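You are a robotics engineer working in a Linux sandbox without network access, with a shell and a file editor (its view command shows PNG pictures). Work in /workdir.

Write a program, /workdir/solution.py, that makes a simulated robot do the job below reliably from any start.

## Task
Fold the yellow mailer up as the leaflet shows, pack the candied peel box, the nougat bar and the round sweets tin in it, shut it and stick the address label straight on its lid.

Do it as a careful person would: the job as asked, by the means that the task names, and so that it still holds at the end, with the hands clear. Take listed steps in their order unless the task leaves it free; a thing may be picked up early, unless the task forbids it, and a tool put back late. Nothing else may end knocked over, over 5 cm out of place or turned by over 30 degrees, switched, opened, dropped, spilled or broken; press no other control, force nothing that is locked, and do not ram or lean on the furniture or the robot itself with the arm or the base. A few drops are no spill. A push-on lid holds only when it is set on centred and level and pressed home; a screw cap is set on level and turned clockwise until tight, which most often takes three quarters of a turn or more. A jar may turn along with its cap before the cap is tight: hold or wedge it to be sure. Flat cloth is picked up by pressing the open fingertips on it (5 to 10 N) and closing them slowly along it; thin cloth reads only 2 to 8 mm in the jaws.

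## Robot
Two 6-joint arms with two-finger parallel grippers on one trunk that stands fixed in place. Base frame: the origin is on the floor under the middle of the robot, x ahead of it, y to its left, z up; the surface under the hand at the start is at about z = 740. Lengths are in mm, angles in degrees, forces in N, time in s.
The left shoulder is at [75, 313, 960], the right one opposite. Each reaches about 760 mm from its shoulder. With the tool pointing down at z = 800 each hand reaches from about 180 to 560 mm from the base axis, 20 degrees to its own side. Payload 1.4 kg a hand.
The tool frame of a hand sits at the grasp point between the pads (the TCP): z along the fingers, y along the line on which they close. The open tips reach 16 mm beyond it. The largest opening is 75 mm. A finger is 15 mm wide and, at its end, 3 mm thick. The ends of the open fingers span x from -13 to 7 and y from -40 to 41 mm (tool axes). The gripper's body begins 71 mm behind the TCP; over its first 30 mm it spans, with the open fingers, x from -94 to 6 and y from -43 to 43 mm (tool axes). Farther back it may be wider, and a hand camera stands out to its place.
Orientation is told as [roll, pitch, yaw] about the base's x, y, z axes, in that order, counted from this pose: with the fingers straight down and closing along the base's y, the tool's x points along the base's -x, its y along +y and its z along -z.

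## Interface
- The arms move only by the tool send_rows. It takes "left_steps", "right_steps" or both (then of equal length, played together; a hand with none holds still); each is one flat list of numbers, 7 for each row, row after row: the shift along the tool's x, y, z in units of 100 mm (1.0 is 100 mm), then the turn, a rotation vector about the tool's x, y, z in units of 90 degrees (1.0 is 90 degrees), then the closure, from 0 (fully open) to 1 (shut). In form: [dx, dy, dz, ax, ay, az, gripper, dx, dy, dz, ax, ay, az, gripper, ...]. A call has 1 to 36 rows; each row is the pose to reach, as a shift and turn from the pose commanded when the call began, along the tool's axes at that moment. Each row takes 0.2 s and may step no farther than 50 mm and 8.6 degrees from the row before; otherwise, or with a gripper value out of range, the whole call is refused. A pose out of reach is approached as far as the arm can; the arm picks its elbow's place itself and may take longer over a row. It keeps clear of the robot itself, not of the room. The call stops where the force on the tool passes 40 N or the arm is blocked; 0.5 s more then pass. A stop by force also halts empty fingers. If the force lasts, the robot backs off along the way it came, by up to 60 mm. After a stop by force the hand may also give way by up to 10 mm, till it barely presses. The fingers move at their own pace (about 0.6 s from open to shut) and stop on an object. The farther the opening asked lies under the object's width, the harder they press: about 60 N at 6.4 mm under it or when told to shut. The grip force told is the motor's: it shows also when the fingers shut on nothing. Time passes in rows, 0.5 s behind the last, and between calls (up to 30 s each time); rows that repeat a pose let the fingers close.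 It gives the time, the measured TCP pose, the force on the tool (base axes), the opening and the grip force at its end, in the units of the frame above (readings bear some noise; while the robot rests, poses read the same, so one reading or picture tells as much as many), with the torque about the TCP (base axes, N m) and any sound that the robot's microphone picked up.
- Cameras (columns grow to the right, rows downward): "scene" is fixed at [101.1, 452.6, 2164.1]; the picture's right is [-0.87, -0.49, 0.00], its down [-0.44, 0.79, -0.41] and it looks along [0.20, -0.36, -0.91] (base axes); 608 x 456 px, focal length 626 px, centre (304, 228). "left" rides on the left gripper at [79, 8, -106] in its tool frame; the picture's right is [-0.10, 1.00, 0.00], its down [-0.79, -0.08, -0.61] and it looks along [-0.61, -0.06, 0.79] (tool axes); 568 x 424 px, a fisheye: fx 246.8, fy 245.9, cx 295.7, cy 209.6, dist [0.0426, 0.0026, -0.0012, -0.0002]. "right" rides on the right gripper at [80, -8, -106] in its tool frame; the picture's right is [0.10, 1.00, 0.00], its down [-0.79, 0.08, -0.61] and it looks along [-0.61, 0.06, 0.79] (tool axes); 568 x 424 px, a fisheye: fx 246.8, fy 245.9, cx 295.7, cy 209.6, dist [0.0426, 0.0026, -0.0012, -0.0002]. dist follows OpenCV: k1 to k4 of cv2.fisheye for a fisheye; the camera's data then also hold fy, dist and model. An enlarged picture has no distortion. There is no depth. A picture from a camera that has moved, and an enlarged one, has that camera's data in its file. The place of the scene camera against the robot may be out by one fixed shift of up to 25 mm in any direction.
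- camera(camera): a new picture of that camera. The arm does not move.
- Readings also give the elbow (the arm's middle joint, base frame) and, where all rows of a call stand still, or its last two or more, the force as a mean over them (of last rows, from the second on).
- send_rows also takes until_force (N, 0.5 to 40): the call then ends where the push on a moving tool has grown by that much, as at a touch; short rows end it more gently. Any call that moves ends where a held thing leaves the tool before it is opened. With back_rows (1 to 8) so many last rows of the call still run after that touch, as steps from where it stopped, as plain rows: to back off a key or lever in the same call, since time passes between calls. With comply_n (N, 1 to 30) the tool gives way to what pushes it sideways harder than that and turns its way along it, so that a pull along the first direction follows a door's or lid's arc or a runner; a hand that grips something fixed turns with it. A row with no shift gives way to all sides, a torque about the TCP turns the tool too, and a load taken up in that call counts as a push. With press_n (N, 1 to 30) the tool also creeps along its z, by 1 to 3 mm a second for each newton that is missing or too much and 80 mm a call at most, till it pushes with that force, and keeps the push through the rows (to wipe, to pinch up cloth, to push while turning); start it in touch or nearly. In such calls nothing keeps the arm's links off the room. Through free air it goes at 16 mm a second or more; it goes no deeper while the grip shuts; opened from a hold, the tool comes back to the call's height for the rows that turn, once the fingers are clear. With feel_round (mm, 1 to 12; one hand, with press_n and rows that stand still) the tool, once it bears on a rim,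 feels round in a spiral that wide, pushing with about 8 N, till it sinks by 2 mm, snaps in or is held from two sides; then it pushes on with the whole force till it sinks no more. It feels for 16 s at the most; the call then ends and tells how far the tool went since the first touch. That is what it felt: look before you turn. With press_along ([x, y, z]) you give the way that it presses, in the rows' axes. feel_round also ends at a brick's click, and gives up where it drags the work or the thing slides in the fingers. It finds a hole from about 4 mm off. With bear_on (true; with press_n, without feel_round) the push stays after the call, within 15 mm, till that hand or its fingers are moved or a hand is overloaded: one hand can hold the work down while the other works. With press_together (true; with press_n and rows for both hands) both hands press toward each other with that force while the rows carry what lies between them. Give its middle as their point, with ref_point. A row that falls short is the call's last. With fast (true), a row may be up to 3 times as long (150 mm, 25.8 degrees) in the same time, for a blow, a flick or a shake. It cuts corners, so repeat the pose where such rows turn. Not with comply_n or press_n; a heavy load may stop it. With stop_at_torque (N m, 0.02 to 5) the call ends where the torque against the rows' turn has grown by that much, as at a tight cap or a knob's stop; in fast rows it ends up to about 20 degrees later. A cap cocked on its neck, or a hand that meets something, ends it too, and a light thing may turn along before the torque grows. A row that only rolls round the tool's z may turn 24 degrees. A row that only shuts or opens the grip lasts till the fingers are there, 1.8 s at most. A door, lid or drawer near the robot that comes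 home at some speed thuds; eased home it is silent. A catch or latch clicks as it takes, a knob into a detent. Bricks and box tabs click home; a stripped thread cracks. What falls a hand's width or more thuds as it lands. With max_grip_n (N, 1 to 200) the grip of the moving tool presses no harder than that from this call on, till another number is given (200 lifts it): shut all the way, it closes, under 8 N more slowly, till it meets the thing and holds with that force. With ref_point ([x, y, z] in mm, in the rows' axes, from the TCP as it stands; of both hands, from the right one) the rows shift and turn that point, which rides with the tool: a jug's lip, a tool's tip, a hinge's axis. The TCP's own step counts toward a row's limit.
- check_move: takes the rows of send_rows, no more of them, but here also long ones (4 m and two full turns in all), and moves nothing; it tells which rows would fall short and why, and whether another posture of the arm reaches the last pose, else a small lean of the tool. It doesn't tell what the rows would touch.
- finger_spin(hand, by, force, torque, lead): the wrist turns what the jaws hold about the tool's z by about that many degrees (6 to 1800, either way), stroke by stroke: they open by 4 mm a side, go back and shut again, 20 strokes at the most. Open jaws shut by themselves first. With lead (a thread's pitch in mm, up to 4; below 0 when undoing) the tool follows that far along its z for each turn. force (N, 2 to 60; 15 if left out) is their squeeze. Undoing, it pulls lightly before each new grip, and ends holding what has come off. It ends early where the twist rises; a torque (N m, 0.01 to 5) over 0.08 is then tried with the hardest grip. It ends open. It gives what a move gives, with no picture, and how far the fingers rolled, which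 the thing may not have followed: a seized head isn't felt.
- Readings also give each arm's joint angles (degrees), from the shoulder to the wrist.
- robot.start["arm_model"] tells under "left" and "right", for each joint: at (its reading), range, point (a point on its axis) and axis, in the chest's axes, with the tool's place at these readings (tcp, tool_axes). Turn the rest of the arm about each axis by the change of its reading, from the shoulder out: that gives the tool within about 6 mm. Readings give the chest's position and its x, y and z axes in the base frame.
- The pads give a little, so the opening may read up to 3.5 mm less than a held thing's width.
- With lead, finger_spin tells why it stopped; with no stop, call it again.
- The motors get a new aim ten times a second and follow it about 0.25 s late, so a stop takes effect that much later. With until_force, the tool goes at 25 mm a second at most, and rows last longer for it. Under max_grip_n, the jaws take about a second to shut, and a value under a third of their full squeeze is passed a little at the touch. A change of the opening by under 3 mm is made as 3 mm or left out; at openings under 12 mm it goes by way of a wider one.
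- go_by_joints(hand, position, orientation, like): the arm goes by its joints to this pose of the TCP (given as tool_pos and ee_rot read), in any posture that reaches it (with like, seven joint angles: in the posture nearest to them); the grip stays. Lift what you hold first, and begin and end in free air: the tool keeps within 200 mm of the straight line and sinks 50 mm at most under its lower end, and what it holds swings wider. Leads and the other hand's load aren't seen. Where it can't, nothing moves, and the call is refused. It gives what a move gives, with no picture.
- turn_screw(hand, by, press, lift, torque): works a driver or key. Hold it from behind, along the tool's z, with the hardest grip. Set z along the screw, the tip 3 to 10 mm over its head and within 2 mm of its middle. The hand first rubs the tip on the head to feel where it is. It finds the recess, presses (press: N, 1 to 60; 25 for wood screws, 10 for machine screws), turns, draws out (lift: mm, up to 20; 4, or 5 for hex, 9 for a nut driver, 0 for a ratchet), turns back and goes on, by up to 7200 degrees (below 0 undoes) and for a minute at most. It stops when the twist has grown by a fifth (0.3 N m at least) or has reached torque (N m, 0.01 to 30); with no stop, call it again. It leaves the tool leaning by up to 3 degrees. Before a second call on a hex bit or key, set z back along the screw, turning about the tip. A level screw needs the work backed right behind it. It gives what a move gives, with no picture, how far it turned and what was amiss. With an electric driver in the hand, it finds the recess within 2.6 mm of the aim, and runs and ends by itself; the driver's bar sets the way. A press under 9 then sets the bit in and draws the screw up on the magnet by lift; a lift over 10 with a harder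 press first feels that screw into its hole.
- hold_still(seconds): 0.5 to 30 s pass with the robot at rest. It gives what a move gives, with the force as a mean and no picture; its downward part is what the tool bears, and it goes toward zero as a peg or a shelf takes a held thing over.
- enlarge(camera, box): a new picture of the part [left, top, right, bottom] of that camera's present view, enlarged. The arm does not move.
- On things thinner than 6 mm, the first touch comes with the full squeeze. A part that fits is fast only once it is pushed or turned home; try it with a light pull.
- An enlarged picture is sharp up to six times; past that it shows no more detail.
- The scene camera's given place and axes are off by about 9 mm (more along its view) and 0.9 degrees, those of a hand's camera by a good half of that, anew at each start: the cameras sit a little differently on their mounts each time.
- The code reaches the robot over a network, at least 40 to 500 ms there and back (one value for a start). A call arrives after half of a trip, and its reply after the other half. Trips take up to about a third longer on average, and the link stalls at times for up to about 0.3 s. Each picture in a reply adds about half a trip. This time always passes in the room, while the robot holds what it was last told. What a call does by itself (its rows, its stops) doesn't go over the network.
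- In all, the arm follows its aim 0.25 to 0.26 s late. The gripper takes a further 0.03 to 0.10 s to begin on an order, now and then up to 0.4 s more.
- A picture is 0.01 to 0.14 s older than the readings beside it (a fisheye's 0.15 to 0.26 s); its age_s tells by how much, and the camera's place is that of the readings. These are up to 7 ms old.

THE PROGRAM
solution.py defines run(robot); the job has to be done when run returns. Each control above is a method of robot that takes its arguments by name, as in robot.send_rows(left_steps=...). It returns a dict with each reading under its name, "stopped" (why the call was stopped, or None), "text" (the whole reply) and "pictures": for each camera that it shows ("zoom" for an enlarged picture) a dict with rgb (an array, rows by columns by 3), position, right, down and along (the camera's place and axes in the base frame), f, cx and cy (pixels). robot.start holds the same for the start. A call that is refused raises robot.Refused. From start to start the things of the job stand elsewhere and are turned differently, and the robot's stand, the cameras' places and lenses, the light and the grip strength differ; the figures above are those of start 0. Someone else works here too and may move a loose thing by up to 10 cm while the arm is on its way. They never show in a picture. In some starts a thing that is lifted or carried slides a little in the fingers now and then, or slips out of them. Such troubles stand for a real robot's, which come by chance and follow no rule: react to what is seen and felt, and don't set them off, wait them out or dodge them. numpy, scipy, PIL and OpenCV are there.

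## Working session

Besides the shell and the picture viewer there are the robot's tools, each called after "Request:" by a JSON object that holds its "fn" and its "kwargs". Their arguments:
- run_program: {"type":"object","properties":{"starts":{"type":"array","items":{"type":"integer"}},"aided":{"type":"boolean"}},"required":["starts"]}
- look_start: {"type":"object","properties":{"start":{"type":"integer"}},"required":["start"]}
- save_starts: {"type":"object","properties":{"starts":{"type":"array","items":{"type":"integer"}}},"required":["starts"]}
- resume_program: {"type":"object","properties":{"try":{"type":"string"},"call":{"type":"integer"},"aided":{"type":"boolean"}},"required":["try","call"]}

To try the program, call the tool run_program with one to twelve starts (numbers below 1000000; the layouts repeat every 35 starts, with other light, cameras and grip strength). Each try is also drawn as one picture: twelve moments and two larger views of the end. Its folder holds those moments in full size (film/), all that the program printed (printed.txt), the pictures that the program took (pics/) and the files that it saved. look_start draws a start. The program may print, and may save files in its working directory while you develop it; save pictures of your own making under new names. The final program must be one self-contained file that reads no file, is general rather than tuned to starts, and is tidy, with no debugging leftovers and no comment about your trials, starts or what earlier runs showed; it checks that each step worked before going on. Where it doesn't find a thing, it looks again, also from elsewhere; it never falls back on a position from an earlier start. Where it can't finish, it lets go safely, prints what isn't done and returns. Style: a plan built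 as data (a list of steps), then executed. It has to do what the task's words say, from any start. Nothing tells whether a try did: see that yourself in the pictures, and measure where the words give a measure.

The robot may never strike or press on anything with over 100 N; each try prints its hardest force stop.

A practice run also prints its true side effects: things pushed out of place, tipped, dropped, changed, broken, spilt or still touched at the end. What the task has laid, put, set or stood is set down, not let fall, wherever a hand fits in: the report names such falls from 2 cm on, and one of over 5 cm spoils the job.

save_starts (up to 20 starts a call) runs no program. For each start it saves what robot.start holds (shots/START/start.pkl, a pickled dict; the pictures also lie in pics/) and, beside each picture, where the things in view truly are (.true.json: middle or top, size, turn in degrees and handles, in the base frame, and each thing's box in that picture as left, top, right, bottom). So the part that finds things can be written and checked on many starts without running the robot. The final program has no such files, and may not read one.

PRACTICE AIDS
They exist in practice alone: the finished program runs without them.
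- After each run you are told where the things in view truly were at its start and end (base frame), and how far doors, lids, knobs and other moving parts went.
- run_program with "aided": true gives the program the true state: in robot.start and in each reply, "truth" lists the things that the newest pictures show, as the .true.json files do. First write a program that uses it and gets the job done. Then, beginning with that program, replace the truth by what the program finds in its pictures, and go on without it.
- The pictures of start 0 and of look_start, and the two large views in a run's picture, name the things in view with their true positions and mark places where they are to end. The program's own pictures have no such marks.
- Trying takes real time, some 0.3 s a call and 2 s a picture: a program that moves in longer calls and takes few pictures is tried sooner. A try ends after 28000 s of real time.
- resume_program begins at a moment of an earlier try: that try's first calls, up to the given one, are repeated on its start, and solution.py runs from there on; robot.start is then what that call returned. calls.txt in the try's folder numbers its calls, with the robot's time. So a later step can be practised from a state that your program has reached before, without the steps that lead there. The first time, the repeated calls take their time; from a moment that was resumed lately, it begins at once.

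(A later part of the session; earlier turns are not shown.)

```bash
cd /workdir && cat dev/vis.py dev/kin.py
```

```text
from kin import *

CARD = 2.7          # thickness of the card


class View:
    """A picture with its camera; `pose` takes camera axes (right, down, along) to the base frame."""

    def __init__(self, picture):
        self.rgb = picture['rgb']
        R = Rot.from_matrix(np.array([picture['right'], picture['down'], picture['along']]).T).as_matrix()
        self.told = rigid(R, picture['position'])
        self.pose = self.told.copy()
        self.f = np.array([picture['f'], picture.get('fy', picture['f'])])
        self.centre = np.array([picture['cx'], picture['cy']]) - 0.5
        self.dist = picture.get('dist')
        smooth = cv2.GaussianBlur(self.rgb.astype(np.float32), (0, 0), 0.7)
        r, g, b = smooth[..., 0], smooth[..., 1], smooth[..., 2]
        self.bright = np.maximum(r, g)
        self.yellow = (g - b) / (r + g + b + 30) * 3

    def project(self, X, pose=None):
        pose = self.pose if pose is None else pose
        c = (np.asarray(X, float) - pose[:3, 3]) @ pose[:3, :3]
        if self.dist is None:
            return c[..., :2] / c[..., 2:] * self.f + self.centre
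        r = np.hypot(c[..., 0], c[..., 1]) + 1e-9
        t = np.minimum(np.arctan2(r, c[..., 2]), 1.6)
        k = self.dist
        d = t * (1 + t ** 2 * (k[0] + t ** 2 * (k[1] + t ** 2 * (k[2] + t ** 2 * k[3]))))
        return c[..., :2] * (d / r)[..., None] * self.f + self.centre

    def sample(self, image, px, outside=0):
        px = np.asarray(px, np.float32)
        flat = px.reshape(px.shape[0], -1, 2)
        out = cv2.remap(image, flat[..., 0], flat[..., 1], cv2.INTER_LINEAR, borderValue=outside)
        return out.reshape(px.shape[:-1] + image.shape[2:])


HALF = [(0, -115.5), (7.5, -118.5), (11, -126.3), (84.9, -126.3), (84.9, -124.5), (109.5, -122.5), (134.4, -108.5), (134.4, -60.5),
        (130.5, -56.5), (86, -56.5), (86, -54.5), (93, -54.8), (161.3, -54.8), (161.3, -51), (237.9, -48), (237.9, 48), (161.3, 51),
        (161.3, 54.8), (93, 54.8), (86, 54.5), (86, 56.5), (130.5, 56.5), (134.4, 60.5), (134.4, 108.5), (109.5, 122.8), (84.9, 124.5), (84.9, 126.8),
        (76.6, 126.8), (76.6, 129), (88, 130.5), (99, 135), (110, 142), (125, 156), (140, 173), (140, 201.5), (76.6, 223.5), (76.6, 229.6),
        (71.8, 229.6), (71.8, 274), (70, 284), (65.5, 290.5), (58, 294.8), (49, 296), (0, 296)]
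OUTLINE = np.array(HALF + [(-u, v) for u, v in HALF[-2:0:-1]])
BLANK = np.c_[OUTLINE, np.zeros(len(OUTLINE))]


def edge_samples(polygon, step=5., shortest=10.):
    """Points along a counter-clockwise polygon's longer sides, with their outward normals."""
    points, normals, ids = [], [], []
    for i, (a, b) in enumerate(zip(polygon, np.roll(polygon, -1, 0))):
        length = np.linalg.norm(b - a)
        if length >= shortest:
            d = (b - a) / length
            for t in np.linspace(3, length - 3, int(length / step)):
                points.append(a + t * d)
                normals.append([d[1], -d[0]])
                ids.append(i)
    return np.array(points), np.array(normals), np.array(ids)


def blank_samples():
    p, n, ids = edge_samples(OUTLINE)
    slit = (np.abs(np.abs(p[:, 1]) - 55.5) < 3) & (np.abs(p[:, 0]) < 138)
    tab = (np.abs(p[:, 0]) > 237) & (np.abs(np.abs(p[:, 1]) - 28) < 13)
    keep = ~slit & ~tab
    return np.c_[p[keep], np.full(keep.sum(), CARD)], np.c_[n[keep], np.zeros(keep.sum())], ids[keep]


def find_edges(view, pose, X, N, reach):
    """Where yellow ends near each model point: pixels, image normals and which were found."""
    px = view.project(X, pose)
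    along = view.project(X + np.cross([0, 0, 1.], N), pose) - px
    n = np.c_[along[:, 1], -along[:, 0]]
    n /= np.linalg.norm(n, axis=1, keepdims=True) + 1e-9
    n *= np.sign(np.sum(n * (view.project(X + N, pose) - px), 1, keepdims=True))
    ts = np.arange(-reach - 3, reach + 3.01, 0.5)
    line = px[:, None] + ts[None, :, None] * n[:, None]
    y, v = view.sample(view.yellow, line), view.sample(view.bright, line)
    drop = (y[:, 4:-8] - y[:, 8:-4]) * (np.minimum(v[:, :-12], v[:, 12:]) > 0.45 * v[:, :-12].clip(90))
    k = np.argmax(drop, 1).clip(1, drop.shape[1] - 2)
    i = np.arange(len(k))
    a, b, c = drop[i, k - 1], drop[i, k], drop[i, k + 1]
    t = ts[k + 6] + 0.5 * np.clip((a - c) / (2 * np.minimum(a - 2 * b + c, -1e-6)), -1, 1)
    return px + t[:, None] * n, n, (b > 0.1) & (b >= np.maximum(a, c))


def fit_camera(view, T, reaches=(20, 10, 5, 3, 2)):
    """Camera pose that lays the flat blank at T over its picture."""
    X, N, _ = blank_samples()
    X, N = apply(T, X), N @ T[:3, :3].T
    pose = view.pose
    for reach in reaches:
        px, n, ok = find_edges(view, pose, X, N, reach)
        def errors(x):
            return np.r_[np.sum((view.project(X[ok], pose @ twist(x)) - px[ok]) * n[ok], 1), x * 0.003]
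        fit = least_squares(errors, np.zeros(6), loss='cauchy', f_scale=reach / 5, x_scale=[1, 1, 1, .2, .2, .2])
        pose = pose @ twist(fit.x)
    return pose, fit.fun[:-6], ok


TABLE = 740.


def flat_pose(x, y, yaw, z=TABLE):
    return rigid(rot([0, 0, 1], yaw), [x, y, z])


def top_view(view, image, T, half, step):
    """The picture as seen from straight above on the plane z = 0 of T; rows run along v, columns along u."""
    uu, vv = np.meshgrid(np.arange(-half[0], half[0] + 1e-6, step), np.arange(-half[1], half[1] + 1e-6, step))
    return view.sample(image, view.project(apply(T, np.stack([uu, vv, 0 * uu], -1))))


def find_blank(view):
    """Pose of the flat blank by its outline, and how well it matches (0 to 1)."""
    step, half, size = 5., 650, 330
    field = top_view(view, view.yellow * (view.bright > 60), flat_pose(400, 0, 0, TABLE + CARD), (half, half), step)
    field = np.clip(field, np.percentile(field[field > 0], 60), None).astype(np.float32)
    best = (-1, None)
    for yaw in range(0, 360, 3):
        shape = np.zeros((int(2 * size / step) + 1,) * 2, np.float32)
        corners = (OUTLINE @ rot([0, 0, 1], yaw)[:2, :2].T + size) / step
        cv2.fillPoly(shape, [np.round(corners * 16).astype(np.int32)], 1, shift=4)
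        rim = cv2.dilate(shape, np.ones((11, 11))) - shape
        score = cv2.matchTemplate(field, shape / shape.sum() - rim / rim.sum(), cv2.TM_CCORR)
        _, top, _, (i, j) = cv2.minMaxLoc(score)
        if top > best[0]:
            best = (top, flat_pose(400 - half + size + i * step, -half + size + j * step, yaw))
    return best[1], best[0]


def fingertips(view, tool, width):
    """The two fingertips in a hand camera's picture: model points (tool axes) and their pixels."""
    tips = np.array([[6, s * (width / 2 + 1), 16] for s in (-1, 1)])
    guess = view.project(apply(tool, tips))
    up = np.array([guess[1, 1] - guess[0, 1], guess[0, 0] - guess[1, 0]])
    up /= np.linalg.norm(up)
    dark = (view.bright < 0.42 * np.percentile(view.bright, 75)).astype(np.uint8)
    core = cv2.morphologyEx(dark, cv2.MORPH_OPEN, np.ones((7, 7)))
    count, labels = cv2.connectedComponents(core)
    found = []
    for tip, px in zip(tips, guess):
        i, j = np.round(view.project(apply(tool, tip + [-8, 0, -22]))).astype(int)
        near = labels[max(j - 40, 0):j + 40, max(i - 60, 0):i + 60]
        if not near.any():
            return None
        finger = (labels == np.bincount(near[near > 0]).argmax()).astype(np.uint8)
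        pts = np.argwhere(cv2.dilate(finger, np.ones((5, 5))) & dark)[:, ::-1].astype(float)
        height = pts @ up
        end = pts[height > height.max() - 3].mean(0)
        found.append(end + up * (height.max() - end @ up))
    found = np.array(found)
    return (tips, found) if np.abs(found - guess).max() < 70 else None
import numpy as np, cv2
from scipy.spatial.transform import Rotation as Rot
from scipy.optimize import least_squares

DOWN = np.diag([-1., 1., -1.])
SIDE = {'left': -1, 'right': 1}
LIMITS = np.array([[-148, 173], [-88, 118], [2, 175], [-88, 88], [2, 178], [-118, 118]], float)


def rot(axis, degrees):
    axis = np.asarray(axis, float)
    return Rot.from_rotvec(axis / np.linalg.norm(axis) * degrees, degrees=True).as_matrix()


def rpy2R(rpy):
    return Rot.from_euler('xyz', rpy, degrees=True).as_matrix() @ DOWN


def R2rpy(R):
    return Rot.from_matrix(R @ DOWN).as_euler('xyz', degrees=True)


def rigid(R=np.eye(3), p=(0, 0, 0)):
    T = np.eye(4)
    T[:3, :3], T[:3, 3] = R, p
    return T


def twist(x):
    """Rigid motion from a shift (mm) and a rotation vector (degrees)."""
    return rigid(Rot.from_rotvec(np.radians(x[3:6])).as_matrix(), x[:3])


def untwist(T):
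    return np.r_[T[:3, 3], Rot.from_matrix(T[:3, :3]).as_rotvec(degrees=True)]


def apply(T, X):
    return np.asarray(X, float) @ T[:3, :3].T + T[:3, 3]


inv = np.linalg.inv


def arm_frames(hand, q):
    """Points and axes of the six joints, and the tool's pose, in the base frame."""
    s = SIDE[hand]
    points = np.array([[60, 0, 0], [80, 0, 0], [80, 0, 264], [20, 0, 509], [20, 0, 583], [20, 0, 583.]]) + [0, -300 * s, 960]
    axes = np.array([[0, 0, s], [0, 1, 0], [0, 1, 0], [0, 1, 0], [s, 0, 0], [0, 1, 0.]])
    T, P, A = np.eye(4), [], []
    for p, a, angle in zip(points, axes, np.radians(q)):
        P.append(apply(T, p))
        A.append(T[:3, :3] @ a)
        R = cv2.Rodrigues(a * angle)[0]
        T = T @ rigid(R, p - R @ p)
    tool = rigid(np.array([[1, 0, 0], [0, 0, s], [0, -s, 0.]]), [64, -133.7 * s, 1543])
    return np.array(P), np.array(A), T @ tool


def arm_joints(hand, T):
    """Joint angles of the elbow-up posture for a tool pose, or None where the arm is too short."""
    s = SIDE[hand]
    wrist = apply(T, [-44, 0, -166.3]) - [60, -300 * s, 960]
    heading = np.arctan2(wrist[1], wrist[0])
    out, across = np.array([np.cos(heading), np.sin(heading), 0]), np.array([-np.sin(heading), np.cos(heading), 0])
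    z = T[:3, 2]
    pitch = np.arctan2(z @ out, z[2])
    if pitch < -0.5:
        pitch += 2 * np.pi
    q5 = np.arccos(np.clip(s * (z @ across), -1, 1))
    r, h = wrist @ out - 20 - 74 * np.sin(pitch), wrist[2] - 74 * np.cos(pitch)
    upper, fore, crank = 264., np.hypot(245, 60), np.arctan2(60, 245)
    c = (r * r + h * h - upper ** 2 - fore ** 2) / (2 * upper * fore)
    if abs(c) > 1:
        return None
    bend = np.arccos(c)
    q2 = np.arctan2(r, h) - np.arctan2(fore * np.sin(bend), upper + fore * np.cos(bend))
    q3 = bend + crank
    q = np.degrees([s * heading, q2, q3, pitch - q2 - q3, q5, 0])
    R = arm_frames(hand, q)[2][:3, :3].T @ T[:3, :3]
    q[5] = s * np.degrees(np.arctan2(R[1, 0], R[0, 0]))
    return q


def joint_margin(hand, T):
    q = arm_joints(hand, T)
    return -99. if q is None else float(np.min(np.minimum(q - LIMITS[:, 0], LIMITS[:, 1] - q)))
```

Request:
{"fn": "run_program", "kwargs": {"starts": [0,1,4,9,12,14], "aided": true}}

```text
start 0: the program ran to its end; ended at 619 s after 284 calls; force stops 0; side effects: parcel right side is still touched; parcel right inner is still touched; parcel left side is still touched; parcel left inner is still touched; parcel lid is still touched; parcel left roll is still touched; picture: runs/055_start0/film.png
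truly, at the start (base frame, mm): yellow mailer middle [423.0, -44.0, 741.0], turned -100.0 degrees; candied peel box middle [534.0, 341.0, 757.0], turned -175.0 degrees; yellow mailer inside top [427.0, -44.0, 743.0], turned -100.0 degrees; nougat bar middle [547.0, 262.0, 757.0], turned -168.0 degrees; round sweets tin middle [522.0, 420.0, 757.0], turned -171.0 degrees; address label middle [373.0, -462.0, 815.0], turned -88.0 degrees; yellow mailer front wall middle [334.0, -27.0, 741.0], turned to 0.0 degrees (shut 90.0, open 0.0); yellow mailer right front ear middle [316.0, -135.0, 741.0], turned to -0.0 degrees (shut 90.0, open 0.0); yellow mailer right outer wall middle [400.0, -167.0, 741.0], turned to -0.0 degrees (shut 90.0, open 0.0); yellow mailer left front ear middle [355.0, 80.0, 741.0], turned to -0.0 degrees (shut 90.0, open 0.0); yellow mailer right wall top middle [393.0, -206.0, 741.0], turned to 0.0 degrees (shut 90.0, open 0.0); yellow mailer right inner wall middle [386.0, -244.0, 741.0], turned to 0.0 degrees (shut 90.0, open 0.0); yellow mailer left outer wall middle [445.0, 79.0, 741.0], turned to -0.0 degrees (shut 90.0, open 0.0); yellow mailer right back ear middle [491.0, -167.0, 741.0], turned to 0.0 degrees (shut 90.0, open 0.0); yellow mailer back wall middle [512.0, -60.0, 741.0], turned to -0.0 degrees (shut 90.0, open 0.0); yellow mailer left wall top middle [453.0, 118.0, 741.0], turned to 0.0 degrees (shut 90.0, open 0.0)
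truly, at the end (base frame, mm): yellow mailer middle [415.0, 13.0, 741.0], turned -90.0 degrees; candied peel box middle [534.0, 341.0, 757.0], turned -175.0 degrees; yellow mailer inside top [419.0, 13.0, 743.0], turned -90.0 degrees; nougat bar middle [547.0, 262.0, 757.0], turned -168.0 degrees; round sweets tin middle [522.0, 420.0, 757.0], turned -171.0 degrees; address label middle [373.0, -462.0, 815.0], turned -88.0 degrees; yellow mailer right outer wall middle [414.0, -75.0, 778.0], turned to 90.3 degrees (shut 90.0, open 0.0); yellow mailer right inner wall middle [414.0, -69.0, 782.0], turned to 119.0 degrees (shut 90.0, open 0.0); yellow mailer left inner wall middle [416.0, 95.0, 778.0], turned to 86.1 degrees (shut 90.0, open 0.0); yellow mailer left outer wall middle [416.0, 101.0, 778.0], turned to 90.0 degrees (shut 90.0, open 0.0); yellow mailer left front ear middle [386.0, 98.0, 776.0], turned to 89.5 degrees (shut 90.0, open 0.0); yellow mailer right front ear middle [385.0, -72.0, 776.0], turned to 89.9 degrees (shut 90.0, open 0.0); yellow mailer right back ear middle [444.0, -72.0, 776.0], turned to 89.9 degrees (shut 90.0, open 0.0); yellow mailer left back ear middle [445.0, 98.0, 776.0], turned to 89.5 degrees (shut 90.0, open 0.0); yellow mailer right wall top middle [414.0, -72.0, 816.0], turned to 60.7 degrees (shut 90.0, open 0.0); yellow mailer left wall top middle [416.0, 98.0, 814.0], turned to 94.3 degrees (shut 90.0, open 0.0)
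truly, parts that move: yellow mailer front wall turns from 90 (shut) to 0 (open) degrees: 0 at the start, 0 to 138.9 on the way, 90.7 at the end; yellow mailer right front ear turns from 90 (shut) to 0 (open) degrees: -0 at the start, -5.8 to 161.6 on the way, 89.9 at the end; yellow mailer right outer wall turns from 90 (shut) to 0 (open) degrees: -0 at the start, -0 to 90.4 on the way, 90.3 at the end; yellow mailer left front ear turns from 90 (shut) to 0 (open) degrees: -0 at the start, -5.8 to 160.2 on the way, 89.5 at the end; yellow mailer right wall top turns from 90 (shut) to 0 (open) degrees: 0 at the start, -0.4 to 60.8 on the way, 60.7 at the end; yellow mailer right inner wall turns from 90 (shut) to 0 (open) degrees: 0 at the start, 0 to 134.8 on the way, 119 at the end; yellow mailer left outer wall turns from 90 (shut) to 0 (open) degrees: -0 at the start, -0 to 90.9 on the way, 90 at the end; yellow mailer right back ear turns from 90 (shut) to 0 (open) degrees: 0 at the start, -4.9 to 157.9 on the way, 89.9 at the end
stopped 12 Trouble('the tabs of a side wall did not click into the base')

start 1: the program ran to its end; ended at 598 s after 233 calls; force stops 0; side effects: parcel left side is still touched; parcel left inner is still touched; picture: runs/055_start1/film.png
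truly, at the start (base frame, mm): yellow mailer middle [364.0, -58.0, 741.0], turned -70.0 degrees; candied peel box middle [401.0, 362.0, 757.0], turned -128.0 degrees; yellow mailer inside top [368.0, -56.0, 743.0], turned -70.0 degrees; nougat bar middle [467.0, 317.0, 757.0], turned -121.0 degrees; round sweets tin middle [335.0, 407.0, 757.0], turned -124.0 degrees; address label middle [409.0, -397.0, 815.0], turned -105.0 degrees; yellow mailer front wall middle [279.0, -88.0, 741.0], turned to 0.0 degrees (shut 90.0, open 0.0); yellow mailer right front ear middle [317.0, -190.0, 741.0], turned to -0.0 degrees (shut 90.0, open 0.0); yellow mailer right outer wall middle [407.0, -175.0, 741.0], turned to -0.0 degrees (shut 90.0, open 0.0); yellow mailer left front ear middle [243.0, 15.0, 741.0], turned to -0.0 degrees (shut 90.0, open 0.0); yellow mailer back wall middle [449.0, -27.0, 741.0], turned to -0.0 degrees (shut 90.0, open 0.0); yellow mailer right wall top middle [420.0, -213.0, 741.0], turned to 0.0 degrees (shut 90.0, open 0.0); yellow mailer left outer wall middle [322.0, 60.0, 741.0], turned to -0.0 degrees (shut 90.0, open 0.0); yellow mailer right back ear middle [485.0, -130.0, 741.0], turned to 0.0 degrees (shut 90.0, open 0.0); yellow mailer right inner wall middle [433.0, -250.0, 741.0], turned to 0.0 degrees (shut 90.0, open 0.0); yellow mailer left back ear middle [411.0, 75.0, 741.0], turned to 0.0 degrees (shut 90.0, open 0.0)
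truly, at the end (base frame, mm): yellow mailer middle [415.0, -44.0, 741.0], turned -87.0 degrees; candied peel box middle [401.0, 362.0, 757.0], turned -128.0 degrees; yellow mailer inside top [419.0, -44.0, 743.0], turned -87.0 degrees; nougat bar middle [467.0, 317.0, 757.0], turned -121.0 degrees; round sweets tin middle [335.0, 407.0, 757.0], turned -124.0 degrees; address label middle [409.0, -397.0, 815.0], turned -105.0 degrees; yellow mailer left outer wall middle [411.0, 44.0, 778.0], turned to 90.2 degrees (shut 90.0, open 0.0); yellow mailer left inner wall middle [411.0, 38.0, 782.0], turned to 116.7 degrees (shut 90.0, open 0.0); yellow mailer left front ear middle [378.0, 39.0, 779.0], turned to 89.8 degrees (shut 90.0, open 0.0); yellow mailer left back ear middle [444.0, 42.0, 778.0], turned to 89.8 degrees (shut 90.0, open 0.0); yellow mailer left wall top middle [411.0, 41.0, 816.0], turned to 63.2 degrees (shut 90.0, open 0.0); yellow mailer front wall middle [358.0, -47.0, 778.0], turned to 84.7 degrees (shut 90.0, open 0.0); yellow mailer back wall middle [472.0, -41.0, 778.0], turned to 85.4 degrees (shut 90.0, open 0.0); yellow mailer left lid wing middle [472.0, 63.0, 866.0], turned to 1.4 degrees (shut 90.0, open 0.0); yellow mailer right inner wall middle [426.0, -245.0, 756.0], turned to 23.6 degrees (shut 90.0, open 0.0); yellow mailer right front ear middle [363.0, -156.0, 776.0], turned to -1.2 degrees (shut 90.0, open 0.0)
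truly, parts that move: yellow mailer front wall turns from 90 (shut) to 0 (open) degrees: 0 at the start, 0 to 138.1 on the way, 84.7 at the end; yellow mailer right front ear turns from 90 (shut) to 0 (open) degrees: -0 at the start, -4.5 to 1.4 on the way, -1.2 at the end; yellow mailer right outer wall turns from 90 (shut) to 0 (open) degrees: -0 at the start, -0.1 to 0.3 on the way, 0 at the end; yellow mailer left front ear turns from 90 (shut) to 0 (open) degrees: -0 at the start, -4.5 to 157.4 on the way, 89.8 at the end; yellow mailer back wall turns from 90 (shut) to 0 (open) degrees: -0 at the start, -0 to 137.7 on the way, 85.4 at the end; yellow mailer right wall top turns from 90 (shut) to 0 (open) degrees: 0 at the start, -0.3 to 1.7 on the way, 0.5 at the end; yellow mailer left outer wall turns from 90 (shut) to 0 (open) degrees: -0 at the start, -0 to 91.1 on the way, 90.2 at the end; yellow mailer right back ear turns from 90 (shut) to 0 (open) degrees: 0 at the start, -4.3 to 0.1 on the way, -1.1 at the end
stopped 10 Trouble('the tabs of a side wall did not click into the base')

start 4: the program ran to its end; ended at 247 s after 130 calls; force stops 0; side effects: none; picture: runs/055_start4/film.png
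truly, at the start (base frame, mm): yellow mailer middle [312.0, 138.0, 741.0], turned -106.0 degrees; candied peel box middle [298.0, 523.0, 757.0], turned -96.0 degrees; yellow mailer inside top [316.0, 137.0, 743.0], turned -106.0 degrees; nougat bar middle [378.0, 520.0, 757.0], turned -89.0 degrees; round sweets tin middle [218.0, 526.0, 757.0], turned -92.0 degrees; address label middle [332.0, -235.0, 815.0], turned -85.0 degrees; yellow mailer right outer wall middle [278.0, 18.0, 741.0], turned to -0.0 degrees (shut 90.0, open 0.0); yellow mailer right wall top middle [267.0, -20.0, 741.0], turned to 0.0 degrees (shut 90.0, open 0.0); yellow mailer right inner wall middle [256.0, -58.0, 741.0], turned to 0.0 degrees (shut 90.0, open 0.0); yellow mailer right front ear middle [197.0, 58.0, 741.0], turned to -0.0 degrees (shut 90.0, open 0.0); yellow mailer right back ear middle [368.0, 9.0, 741.0], turned to 0.0 degrees (shut 90.0, open 0.0); yellow mailer front wall middle [226.0, 163.0, 741.0], turned to 0.0 degrees (shut 90.0, open 0.0); yellow mailer back wall middle [400.0, 114.0, 741.0], turned to -0.0 degrees (shut 90.0, open 0.0); order board middle [298.0, 523.0, 744.0], turned -92.0 degrees; yellow mailer right lid wing middle [456.0, -11.0, 741.0], turned to 0.0 degrees (shut 90.0, open 0.0); label feeder middle [375.0, -231.0, 777.0], turned -85.0 degrees
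truly, at the end (base frame, mm): yellow mailer middle [329.0, 154.0, 751.0], turned -91.0 degrees; candied peel box middle [298.0, 523.0, 757.0], turned -96.0 degrees; yellow mailer inside top [333.0, 154.0, 752.0], turned -91.0 degrees; nougat bar middle [378.0, 520.0, 757.0], turned -89.0 degrees; round sweets tin middle [218.0, 526.0, 757.0], turned -92.0 degrees; address label middle [332.0, -235.0, 815.0], turned -85.0 degrees; order board middle [298.0, 523.0, 744.0], turned -92.0 degrees; yellow mailer left inner wall middle [333.0, 355.0, 765.0], turned to 23.7 degrees (shut 90.0, open 0.0); yellow mailer left wall top middle [330.0, 319.0, 751.0], turned to 0.2 degrees (shut 90.0, open 0.0); yellow mailer left front ear middle [245.0, 264.0, 776.0], turned to 0.3 degrees (shut 90.0, open 0.0); yellow mailer left outer wall middle [330.0, 279.0, 751.0], turned to -0.0 degrees (shut 90.0, open 0.0); label feeder middle [375.0, -231.0, 777.0], turned -85.0 degrees; yellow mailer left back ear middle [418.0, 262.0, 743.0], turned to 1.2 degrees (shut 90.0, open 0.0); yellow mailer front wall middle [243.0, 155.0, 777.0], turned to 16.7 degrees (shut 90.0, open 0.0); yellow mailer left lid wing middle [508.0, 256.0, 742.0], turned to -0.3 degrees (shut 90.0, open 0.0); yellow mailer back wall middle [419.0, 153.0, 742.0], turned to 10.8 degrees (shut 90.0, open 0.0)
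truly, parts that move: yellow mailer right outer wall turns from 90 (shut) to 0 (open) degrees: -0 at the start, -0 to 0.2 on the way, 0.2 at the end; yellow mailer right wall top turns from 90 (shut) to 0 (open) degrees: 0 at the start, -1.2 to 0.2 on the way, -0.4 at the end; yellow mailer right inner wall turns from 90 (shut) to 0 (open) degrees: 0 at the start, 0 to 31.4 on the way, 8.3 at the end; yellow mailer right front ear turns from 90 (shut) to 0 (open) degrees: -0 at the start, -1.5 to -0 on the way, -1.2 at the end; yellow mailer right back ear turns from 90 (shut) to 0 (open) degrees: 0 at the start, 0 to 0 on the way, 0 at the end; yellow mailer front wall turns from 90 (shut) to 0 (open) degrees: 0 at the start, 0 to 51.4 on the way, 16.7 at the end; yellow mailer back wall turns from 90 (shut) to 0 (open) degrees: -0 at the start, -0.1 to 42.4 on the way, 10.8 at the end; yellow mailer right lid wing turns from 90 (shut) to 0 (open) degrees: 0 at the start, 0 to 0 on the way, 0 at the end
gave up 5 lift the back wall

start 9: the program ran to its end; ended at 770 s after 302 calls; force stops 1, the hardest at 55 N; side effects: parcel right front ear is still touched; parcel left side is still touched; parcel left inner is still touched; parcel right inner is still touched; parcel left roll is still touched; picture: runs/055_start9/film.png
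truly, at the start (base frame, mm): yellow mailer middle [435.0, 34.0, 741.0], turned -83.0 degrees; candied peel box middle [438.0, 418.0, 757.0], turned -110.0 degrees; yellow mailer inside top [439.0, 34.0, 743.0], turned -83.0 degrees; nougat bar middle [515.0, 396.0, 757.0], turned -103.0 degrees; round sweets tin middle [361.0, 440.0, 757.0], turned -106.0 degrees; address label middle [381.0, -294.0, 815.0], turned -79.0 degrees; label feeder middle [423.0, -286.0, 777.0], turned -79.0 degrees; yellow mailer right inner wall middle [458.0, -169.0, 741.0], turned to 0.0 degrees (shut 90.0, open 0.0); order board middle [438.0, 418.0, 744.0], turned -106.0 degrees; yellow mailer right wall top middle [453.0, -130.0, 741.0], turned to 0.0 degrees (shut 90.0, open 0.0); yellow mailer right front ear middle [359.0, -84.0, 741.0], turned to -0.0 degrees (shut 90.0, open 0.0); yellow mailer right outer wall middle [449.0, -90.0, 741.0], turned to -0.0 degrees (shut 90.0, open 0.0); yellow mailer left inner wall middle [412.0, 237.0, 741.0], turned to 0.0 degrees (shut 90.0, open 0.0); yellow mailer left wall top middle [416.0, 198.0, 741.0], turned to 0.0 degrees (shut 90.0, open 0.0); yellow mailer right back ear middle [536.0, -64.0, 741.0], turned to 0.0 degrees (shut 90.0, open 0.0)
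truly, at the end (base frame, mm): yellow mailer middle [411.0, 135.0, 741.0], turned -88.0 degrees; candied peel box middle [438.0, 418.0, 757.0], turned -110.0 degrees; yellow mailer inside top [415.0, 135.0, 743.0], turned -88.0 degrees; nougat bar middle [515.0, 396.0, 757.0], turned -103.0 degrees; round sweets tin middle [361.0, 440.0, 757.0], turned -106.0 degrees; address label middle [381.0, -294.0, 815.0], turned -79.0 degrees; yellow mailer left outer wall middle [407.0, 223.0, 778.0], turned to 90.3 degrees (shut 90.0, open 0.0); yellow mailer left inner wall middle [407.0, 216.0, 778.0], turned to 87.9 degrees (shut 90.0, open 0.0); yellow mailer right front ear middle [385.0, 48.0, 776.0], turned to 89.1 degrees (shut 90.0, open 0.0); yellow mailer left front ear middle [378.0, 218.0, 776.0], turned to 89.9 degrees (shut 90.0, open 0.0); yellow mailer left back ear middle [438.0, 221.0, 777.0], turned to 89.9 degrees (shut 90.0, open 0.0); yellow mailer right inner wall middle [416.0, 10.0, 747.0], turned to 89.2 degrees (shut 90.0, open 0.0); yellow mailer right outer wall middle [416.0, 10.0, 741.0], turned to -0.0 degrees (shut 90.0, open 0.0); yellow mailer left wall top middle [407.0, 219.0, 814.0], turned to 92.5 degrees (shut 90.0, open 0.0); yellow mailer right back ear middle [471.0, 28.0, 777.0], turned to -1.0 degrees (shut 90.0, open 0.0); yellow mailer right wall top middle [417.0, -26.0, 745.0], turned to 93.0 degrees (shut 90.0, open 0.0)
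truly, parts that move: yellow mailer right inner wall turns from 90 (shut) to 0 (open) degrees: 0 at the start, 0 to 89.2 on the way, 89.2 at the end; yellow mailer right wall top turns from 90 (shut) to 0 (open) degrees: 0 at the start, -0.5 to 125.1 on the way, 93 at the end; yellow mailer right front ear turns from 90 (shut) to 0 (open) degrees: -0 at the start, -6.2 to 90.7 on the way, 89.1 at the end; yellow mailer right outer wall turns from 90 (shut) to 0 (open) degrees: -0 at the start, -0 to 2.7 on the way, -0 at the end; yellow mailer left inner wall turns from 90 (shut) to 0 (open) degrees: 0 at the start, 0 to 134.4 on the way, 87.9 at the end; yellow mailer left wall top turns from 90 (shut) to 0 (open) degrees: 0 at the start, -0.2 to 93.6 on the way, 92.5 at the end; yellow mailer right back ear turns from 90 (shut) to 0 (open) degrees: 0 at the start, -6.9 to 8.4 on the way, -1 at the end; yellow mailer left front ear turns from 90 (shut) to 0 (open) degrees: -0 at the start, -6.2 to 166 on the way, 89.9 at the end
stopped 12 Trouble('the tabs of a side wall did not click into the base')

start 12: the program ran to its end; ended at 218 s after 100 calls; force stops 0; side effects: parcel right side is still touched; picture: runs/055_start12/film.png
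truly, at the start (base frame, mm): yellow mailer middle [369.0, -47.0, 741.0], turned -120.0 degrees; candied peel box middle [438.0, 334.0, 757.0], turned 175.0 degrees; yellow mailer inside top [372.0, -49.0, 743.0], turned -120.0 degrees; nougat bar middle [436.0, 254.0, 757.0], turned -178.0 degrees; round sweets tin middle [440.0, 414.0, 757.0], turned 179.0 degrees; address label middle [327.0, -414.0, 815.0], turned -68.0 degrees; yellow mailer right front ear middle [237.0, -97.0, 741.0], turned to -0.0 degrees (shut 90.0, open 0.0); yellow mailer front wall middle [291.0, -2.0, 741.0], turned to 0.0 degrees (shut 90.0, open 0.0); yellow mailer right outer wall middle [307.0, -155.0, 741.0], turned to -0.0 degrees (shut 90.0, open 0.0); yellow mailer right wall top middle [287.0, -190.0, 741.0], turned to 0.0 degrees (shut 90.0, open 0.0); yellow mailer right inner wall middle [267.0, -224.0, 741.0], turned to 0.0 degrees (shut 90.0, open 0.0); yellow mailer right back ear middle [392.0, -186.0, 741.0], turned to 0.0 degrees (shut 90.0, open 0.0); yellow mailer left front ear middle [346.0, 92.0, 741.0], turned to -0.0 degrees (shut 90.0, open 0.0); yellow mailer back wall middle [447.0, -92.0, 741.0], turned to -0.0 degrees (shut 90.0, open 0.0); order board middle [438.0, 334.0, 744.0], turned 179.0 degrees; yellow mailer left outer wall middle [431.0, 62.0, 741.0], turned to -0.0 degrees (shut 90.0, open 0.0)
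truly, at the end (base frame, mm): yellow mailer middle [328.0, -42.0, 742.0], turned -89.0 degrees; candied peel box middle [438.0, 334.0, 757.0], turned 175.0 degrees; yellow mailer inside top [332.0, -41.0, 743.0], turned -89.0 degrees; nougat bar middle [436.0, 254.0, 757.0], turned -178.0 degrees; round sweets tin middle [440.0, 414.0, 757.0], turned 179.0 degrees; yellow mailer right wall top middle [331.0, -206.0, 742.0], turned to 0.9 degrees (shut 90.0, open 0.0); yellow mailer left front ear middle [237.0, 65.0, 749.0], turned to 0.0 degrees (shut 90.0, open 0.0); yellow mailer right outer wall middle [331.0, -167.0, 741.0], turned to -0.0 degrees (shut 90.0, open 0.0); yellow mailer right inner wall middle [332.0, -242.0, 757.0], turned to 24.5 degrees (shut 90.0, open 0.0); yellow mailer right back ear middle [419.0, -149.0, 742.0], turned to 0.2 degrees (shut 90.0, open 0.0); yellow mailer left wall top middle [324.0, 123.0, 742.0], turned to 0.3 degrees (shut 90.0, open 0.0); yellow mailer left outer wall middle [325.0, 83.0, 742.0], turned to 0.3 degrees (shut 90.0, open 0.0); yellow mailer left inner wall middle [323.0, 161.0, 752.0], turned to 15.6 degrees (shut 90.0, open 0.0); yellow mailer right front ear middle [242.0, -152.0, 749.0], turned to 0.1 degrees (shut 90.0, open 0.0); yellow mailer right lid wing middle [509.0, -142.0, 742.0], turned to 0.0 degrees (shut 90.0, open 0.0); yellow mailer front wall middle [239.0, -44.0, 750.0], turned to 12.9 degrees (shut 90.0, open 0.0)
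truly, parts that move: yellow mailer right front ear turns from 90 (shut) to 0 (open) degrees: -0 at the start, -0 to 0.1 on the way, 0.1 at the end; yellow mailer front wall turns from 90 (shut) to 0 (open) degrees: 0 at the start, 0 to 42.4 on the way, 12.9 at the end; yellow mailer right outer wall turns from 90 (shut) to 0 (open) degrees: -0 at the start, -0 to 1.6 on the way, -0 at the end; yellow mailer right wall top turns from 90 (shut) to 0 (open) degrees: 0 at the start, -0.4 to 0.9 on the way, 0.9 at the end; yellow mailer right inner wall turns from 90 (shut) to 0 (open) degrees: 0 at the start, -0.1 to 56.2 on the way, 24.5 at the end; yellow mailer right back ear turns from 90 (shut) to 0 (open) degrees: 0 at the start, 0 to 0.2 on the way, 0.2 at the end; yellow mailer left front ear turns from 90 (shut) to 0 (open) degrees: -0 at the start, -0 to -0 on the way, 0 at the end; yellow mailer back wall turns from 90 (shut) to 0 (open) degrees: -0 at the start, -0.8 to -0 on the way, -0.3 at the end
stopped 5 Trouble('a hand met something in its way')

start 14: the program ran to its end; ended at 649 s after 261 calls; force stops 0; side effects: parcel right side is still touched; parcel right inner is still touched; parcel left side is still touched; parcel left inner is still touched; parcel right roll is still touched; picture: runs/055_start14/film.png
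truly, at the start (base frame, mm): yellow mailer middle [435.0, -54.0, 741.0], turned -87.0 degrees; candied peel box middle [536.0, 330.0, 757.0], turned -19.0 degrees; yellow mailer inside top [439.0, -54.0, 743.0], turned -87.0 degrees; nougat bar middle [556.0, 408.0, 757.0], turned -12.0 degrees; round sweets tin middle [516.0, 253.0, 757.0], turned -15.0 degrees; address label middle [438.0, -421.0, 815.0], turned -90.0 degrees; yellow mailer right front ear middle [352.0, -168.0, 741.0], turned to -0.0 degrees (shut 90.0, open 0.0); yellow mailer front wall middle [345.0, -59.0, 741.0], turned to 0.0 degrees (shut 90.0, open 0.0); yellow mailer right outer wall middle [442.0, -179.0, 741.0], turned to -0.0 degrees (shut 90.0, open 0.0); yellow mailer right wall top middle [444.0, -219.0, 741.0], turned to 0.0 degrees (shut 90.0, open 0.0); yellow mailer left front ear middle [340.0, 50.0, 741.0], turned to -0.0 degrees (shut 90.0, open 0.0); yellow mailer right inner wall middle [446.0, -258.0, 741.0], turned to 0.0 degrees (shut 90.0, open 0.0); yellow mailer right back ear middle [530.0, -158.0, 741.0], turned to 0.0 degrees (shut 90.0, open 0.0); yellow mailer back wall middle [525.0, -49.0, 741.0], turned to -0.0 degrees (shut 90.0, open 0.0); yellow mailer left outer wall middle [428.0, 70.0, 741.0], turned to -0.0 degrees (shut 90.0, open 0.0); yellow mailer left wall top middle [426.0, 110.0, 741.0], turned to 0.0 degrees (shut 90.0, open 0.0)
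truly, at the end (base frame, mm): yellow mailer middle [406.0, 16.0, 741.0], turned -89.0 degrees; candied peel box middle [536.0, 330.0, 757.0], turned -19.0 degrees; yellow mailer inside top [410.0, 16.0, 743.0], turned -89.0 degrees; nougat bar middle [556.0, 408.0, 757.0], turned -12.0 degrees; round sweets tin middle [516.0, 253.0, 757.0], turned -15.0 degrees; address label middle [438.0, -421.0, 815.0], turned -90.0 degrees; yellow mailer right outer wall middle [408.0, -72.0, 778.0], turned to 90.1 degrees (shut 90.0, open 0.0); yellow mailer right inner wall middle [408.0, -66.0, 781.0], turned to 112.7 degrees (shut 90.0, open 0.0); yellow mailer left outer wall middle [405.0, 104.0, 778.0], turned to 90.0 degrees (shut 90.0, open 0.0); yellow mailer left inner wall middle [405.0, 97.0, 778.0], turned to 89.1 degrees (shut 90.0, open 0.0); yellow mailer right front ear middle [378.0, -70.0, 776.0], turned to 89.6 degrees (shut 90.0, open 0.0); yellow mailer left front ear middle [375.0, 100.0, 776.0], turned to 89.5 degrees (shut 90.0, open 0.0); yellow mailer right back ear middle [437.0, -69.0, 776.0], turned to 89.6 degrees (shut 90.0, open 0.0); yellow mailer left back ear middle [435.0, 101.0, 776.0], turned to 89.5 degrees (shut 90.0, open 0.0); yellow mailer right wall top middle [408.0, -69.0, 816.0], turned to 67.3 degrees (shut 90.0, open 0.0); yellow mailer left wall top middle [405.0, 100.0, 814.0], turned to 91.3 degrees (shut 90.0, open 0.0)
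truly, parts that move: yellow mailer right front ear turns from 90 (shut) to 0 (open) degrees: -0 at the start, -6.6 to 162.4 on the way, 89.6 at the end; yellow mailer front wall turns from 90 (shut) to 0 (open) degrees: 0 at the start, 0 to 139.4 on the way, 90.7 at the end; yellow mailer right outer wall turns from 90 (shut) to 0 (open) degrees: -0 at the start, -0 to 90.4 on the way, 90.1 at the end; yellow mailer right wall top turns from 90 (shut) to 0 (open) degrees: 0 at the start, -0.3 to 67.3 on the way, 67.3 at the end; yellow mailer left front ear turns from 90 (shut) to 0 (open) degrees: -0 at the start, -6.6 to 162.2 on the way, 89.5 at the end; yellow mailer right inner wall turns from 90 (shut) to 0 (open) degrees: 0 at the start, 0 to 134.6 on the way, 112.7 at the end; yellow mailer right back ear turns from 90 (shut) to 0 (open) degrees: 0 at the start, -6.5 to 157.3 on the way, 89.6 at the end; yellow mailer back wall turns from 90 (shut) to 0 (open) degrees: -0 at the start, -0 to 139.1 on the way, 90.7 at the end
stopped 12 Trouble('the tabs of a side wall did not click into the base')
```

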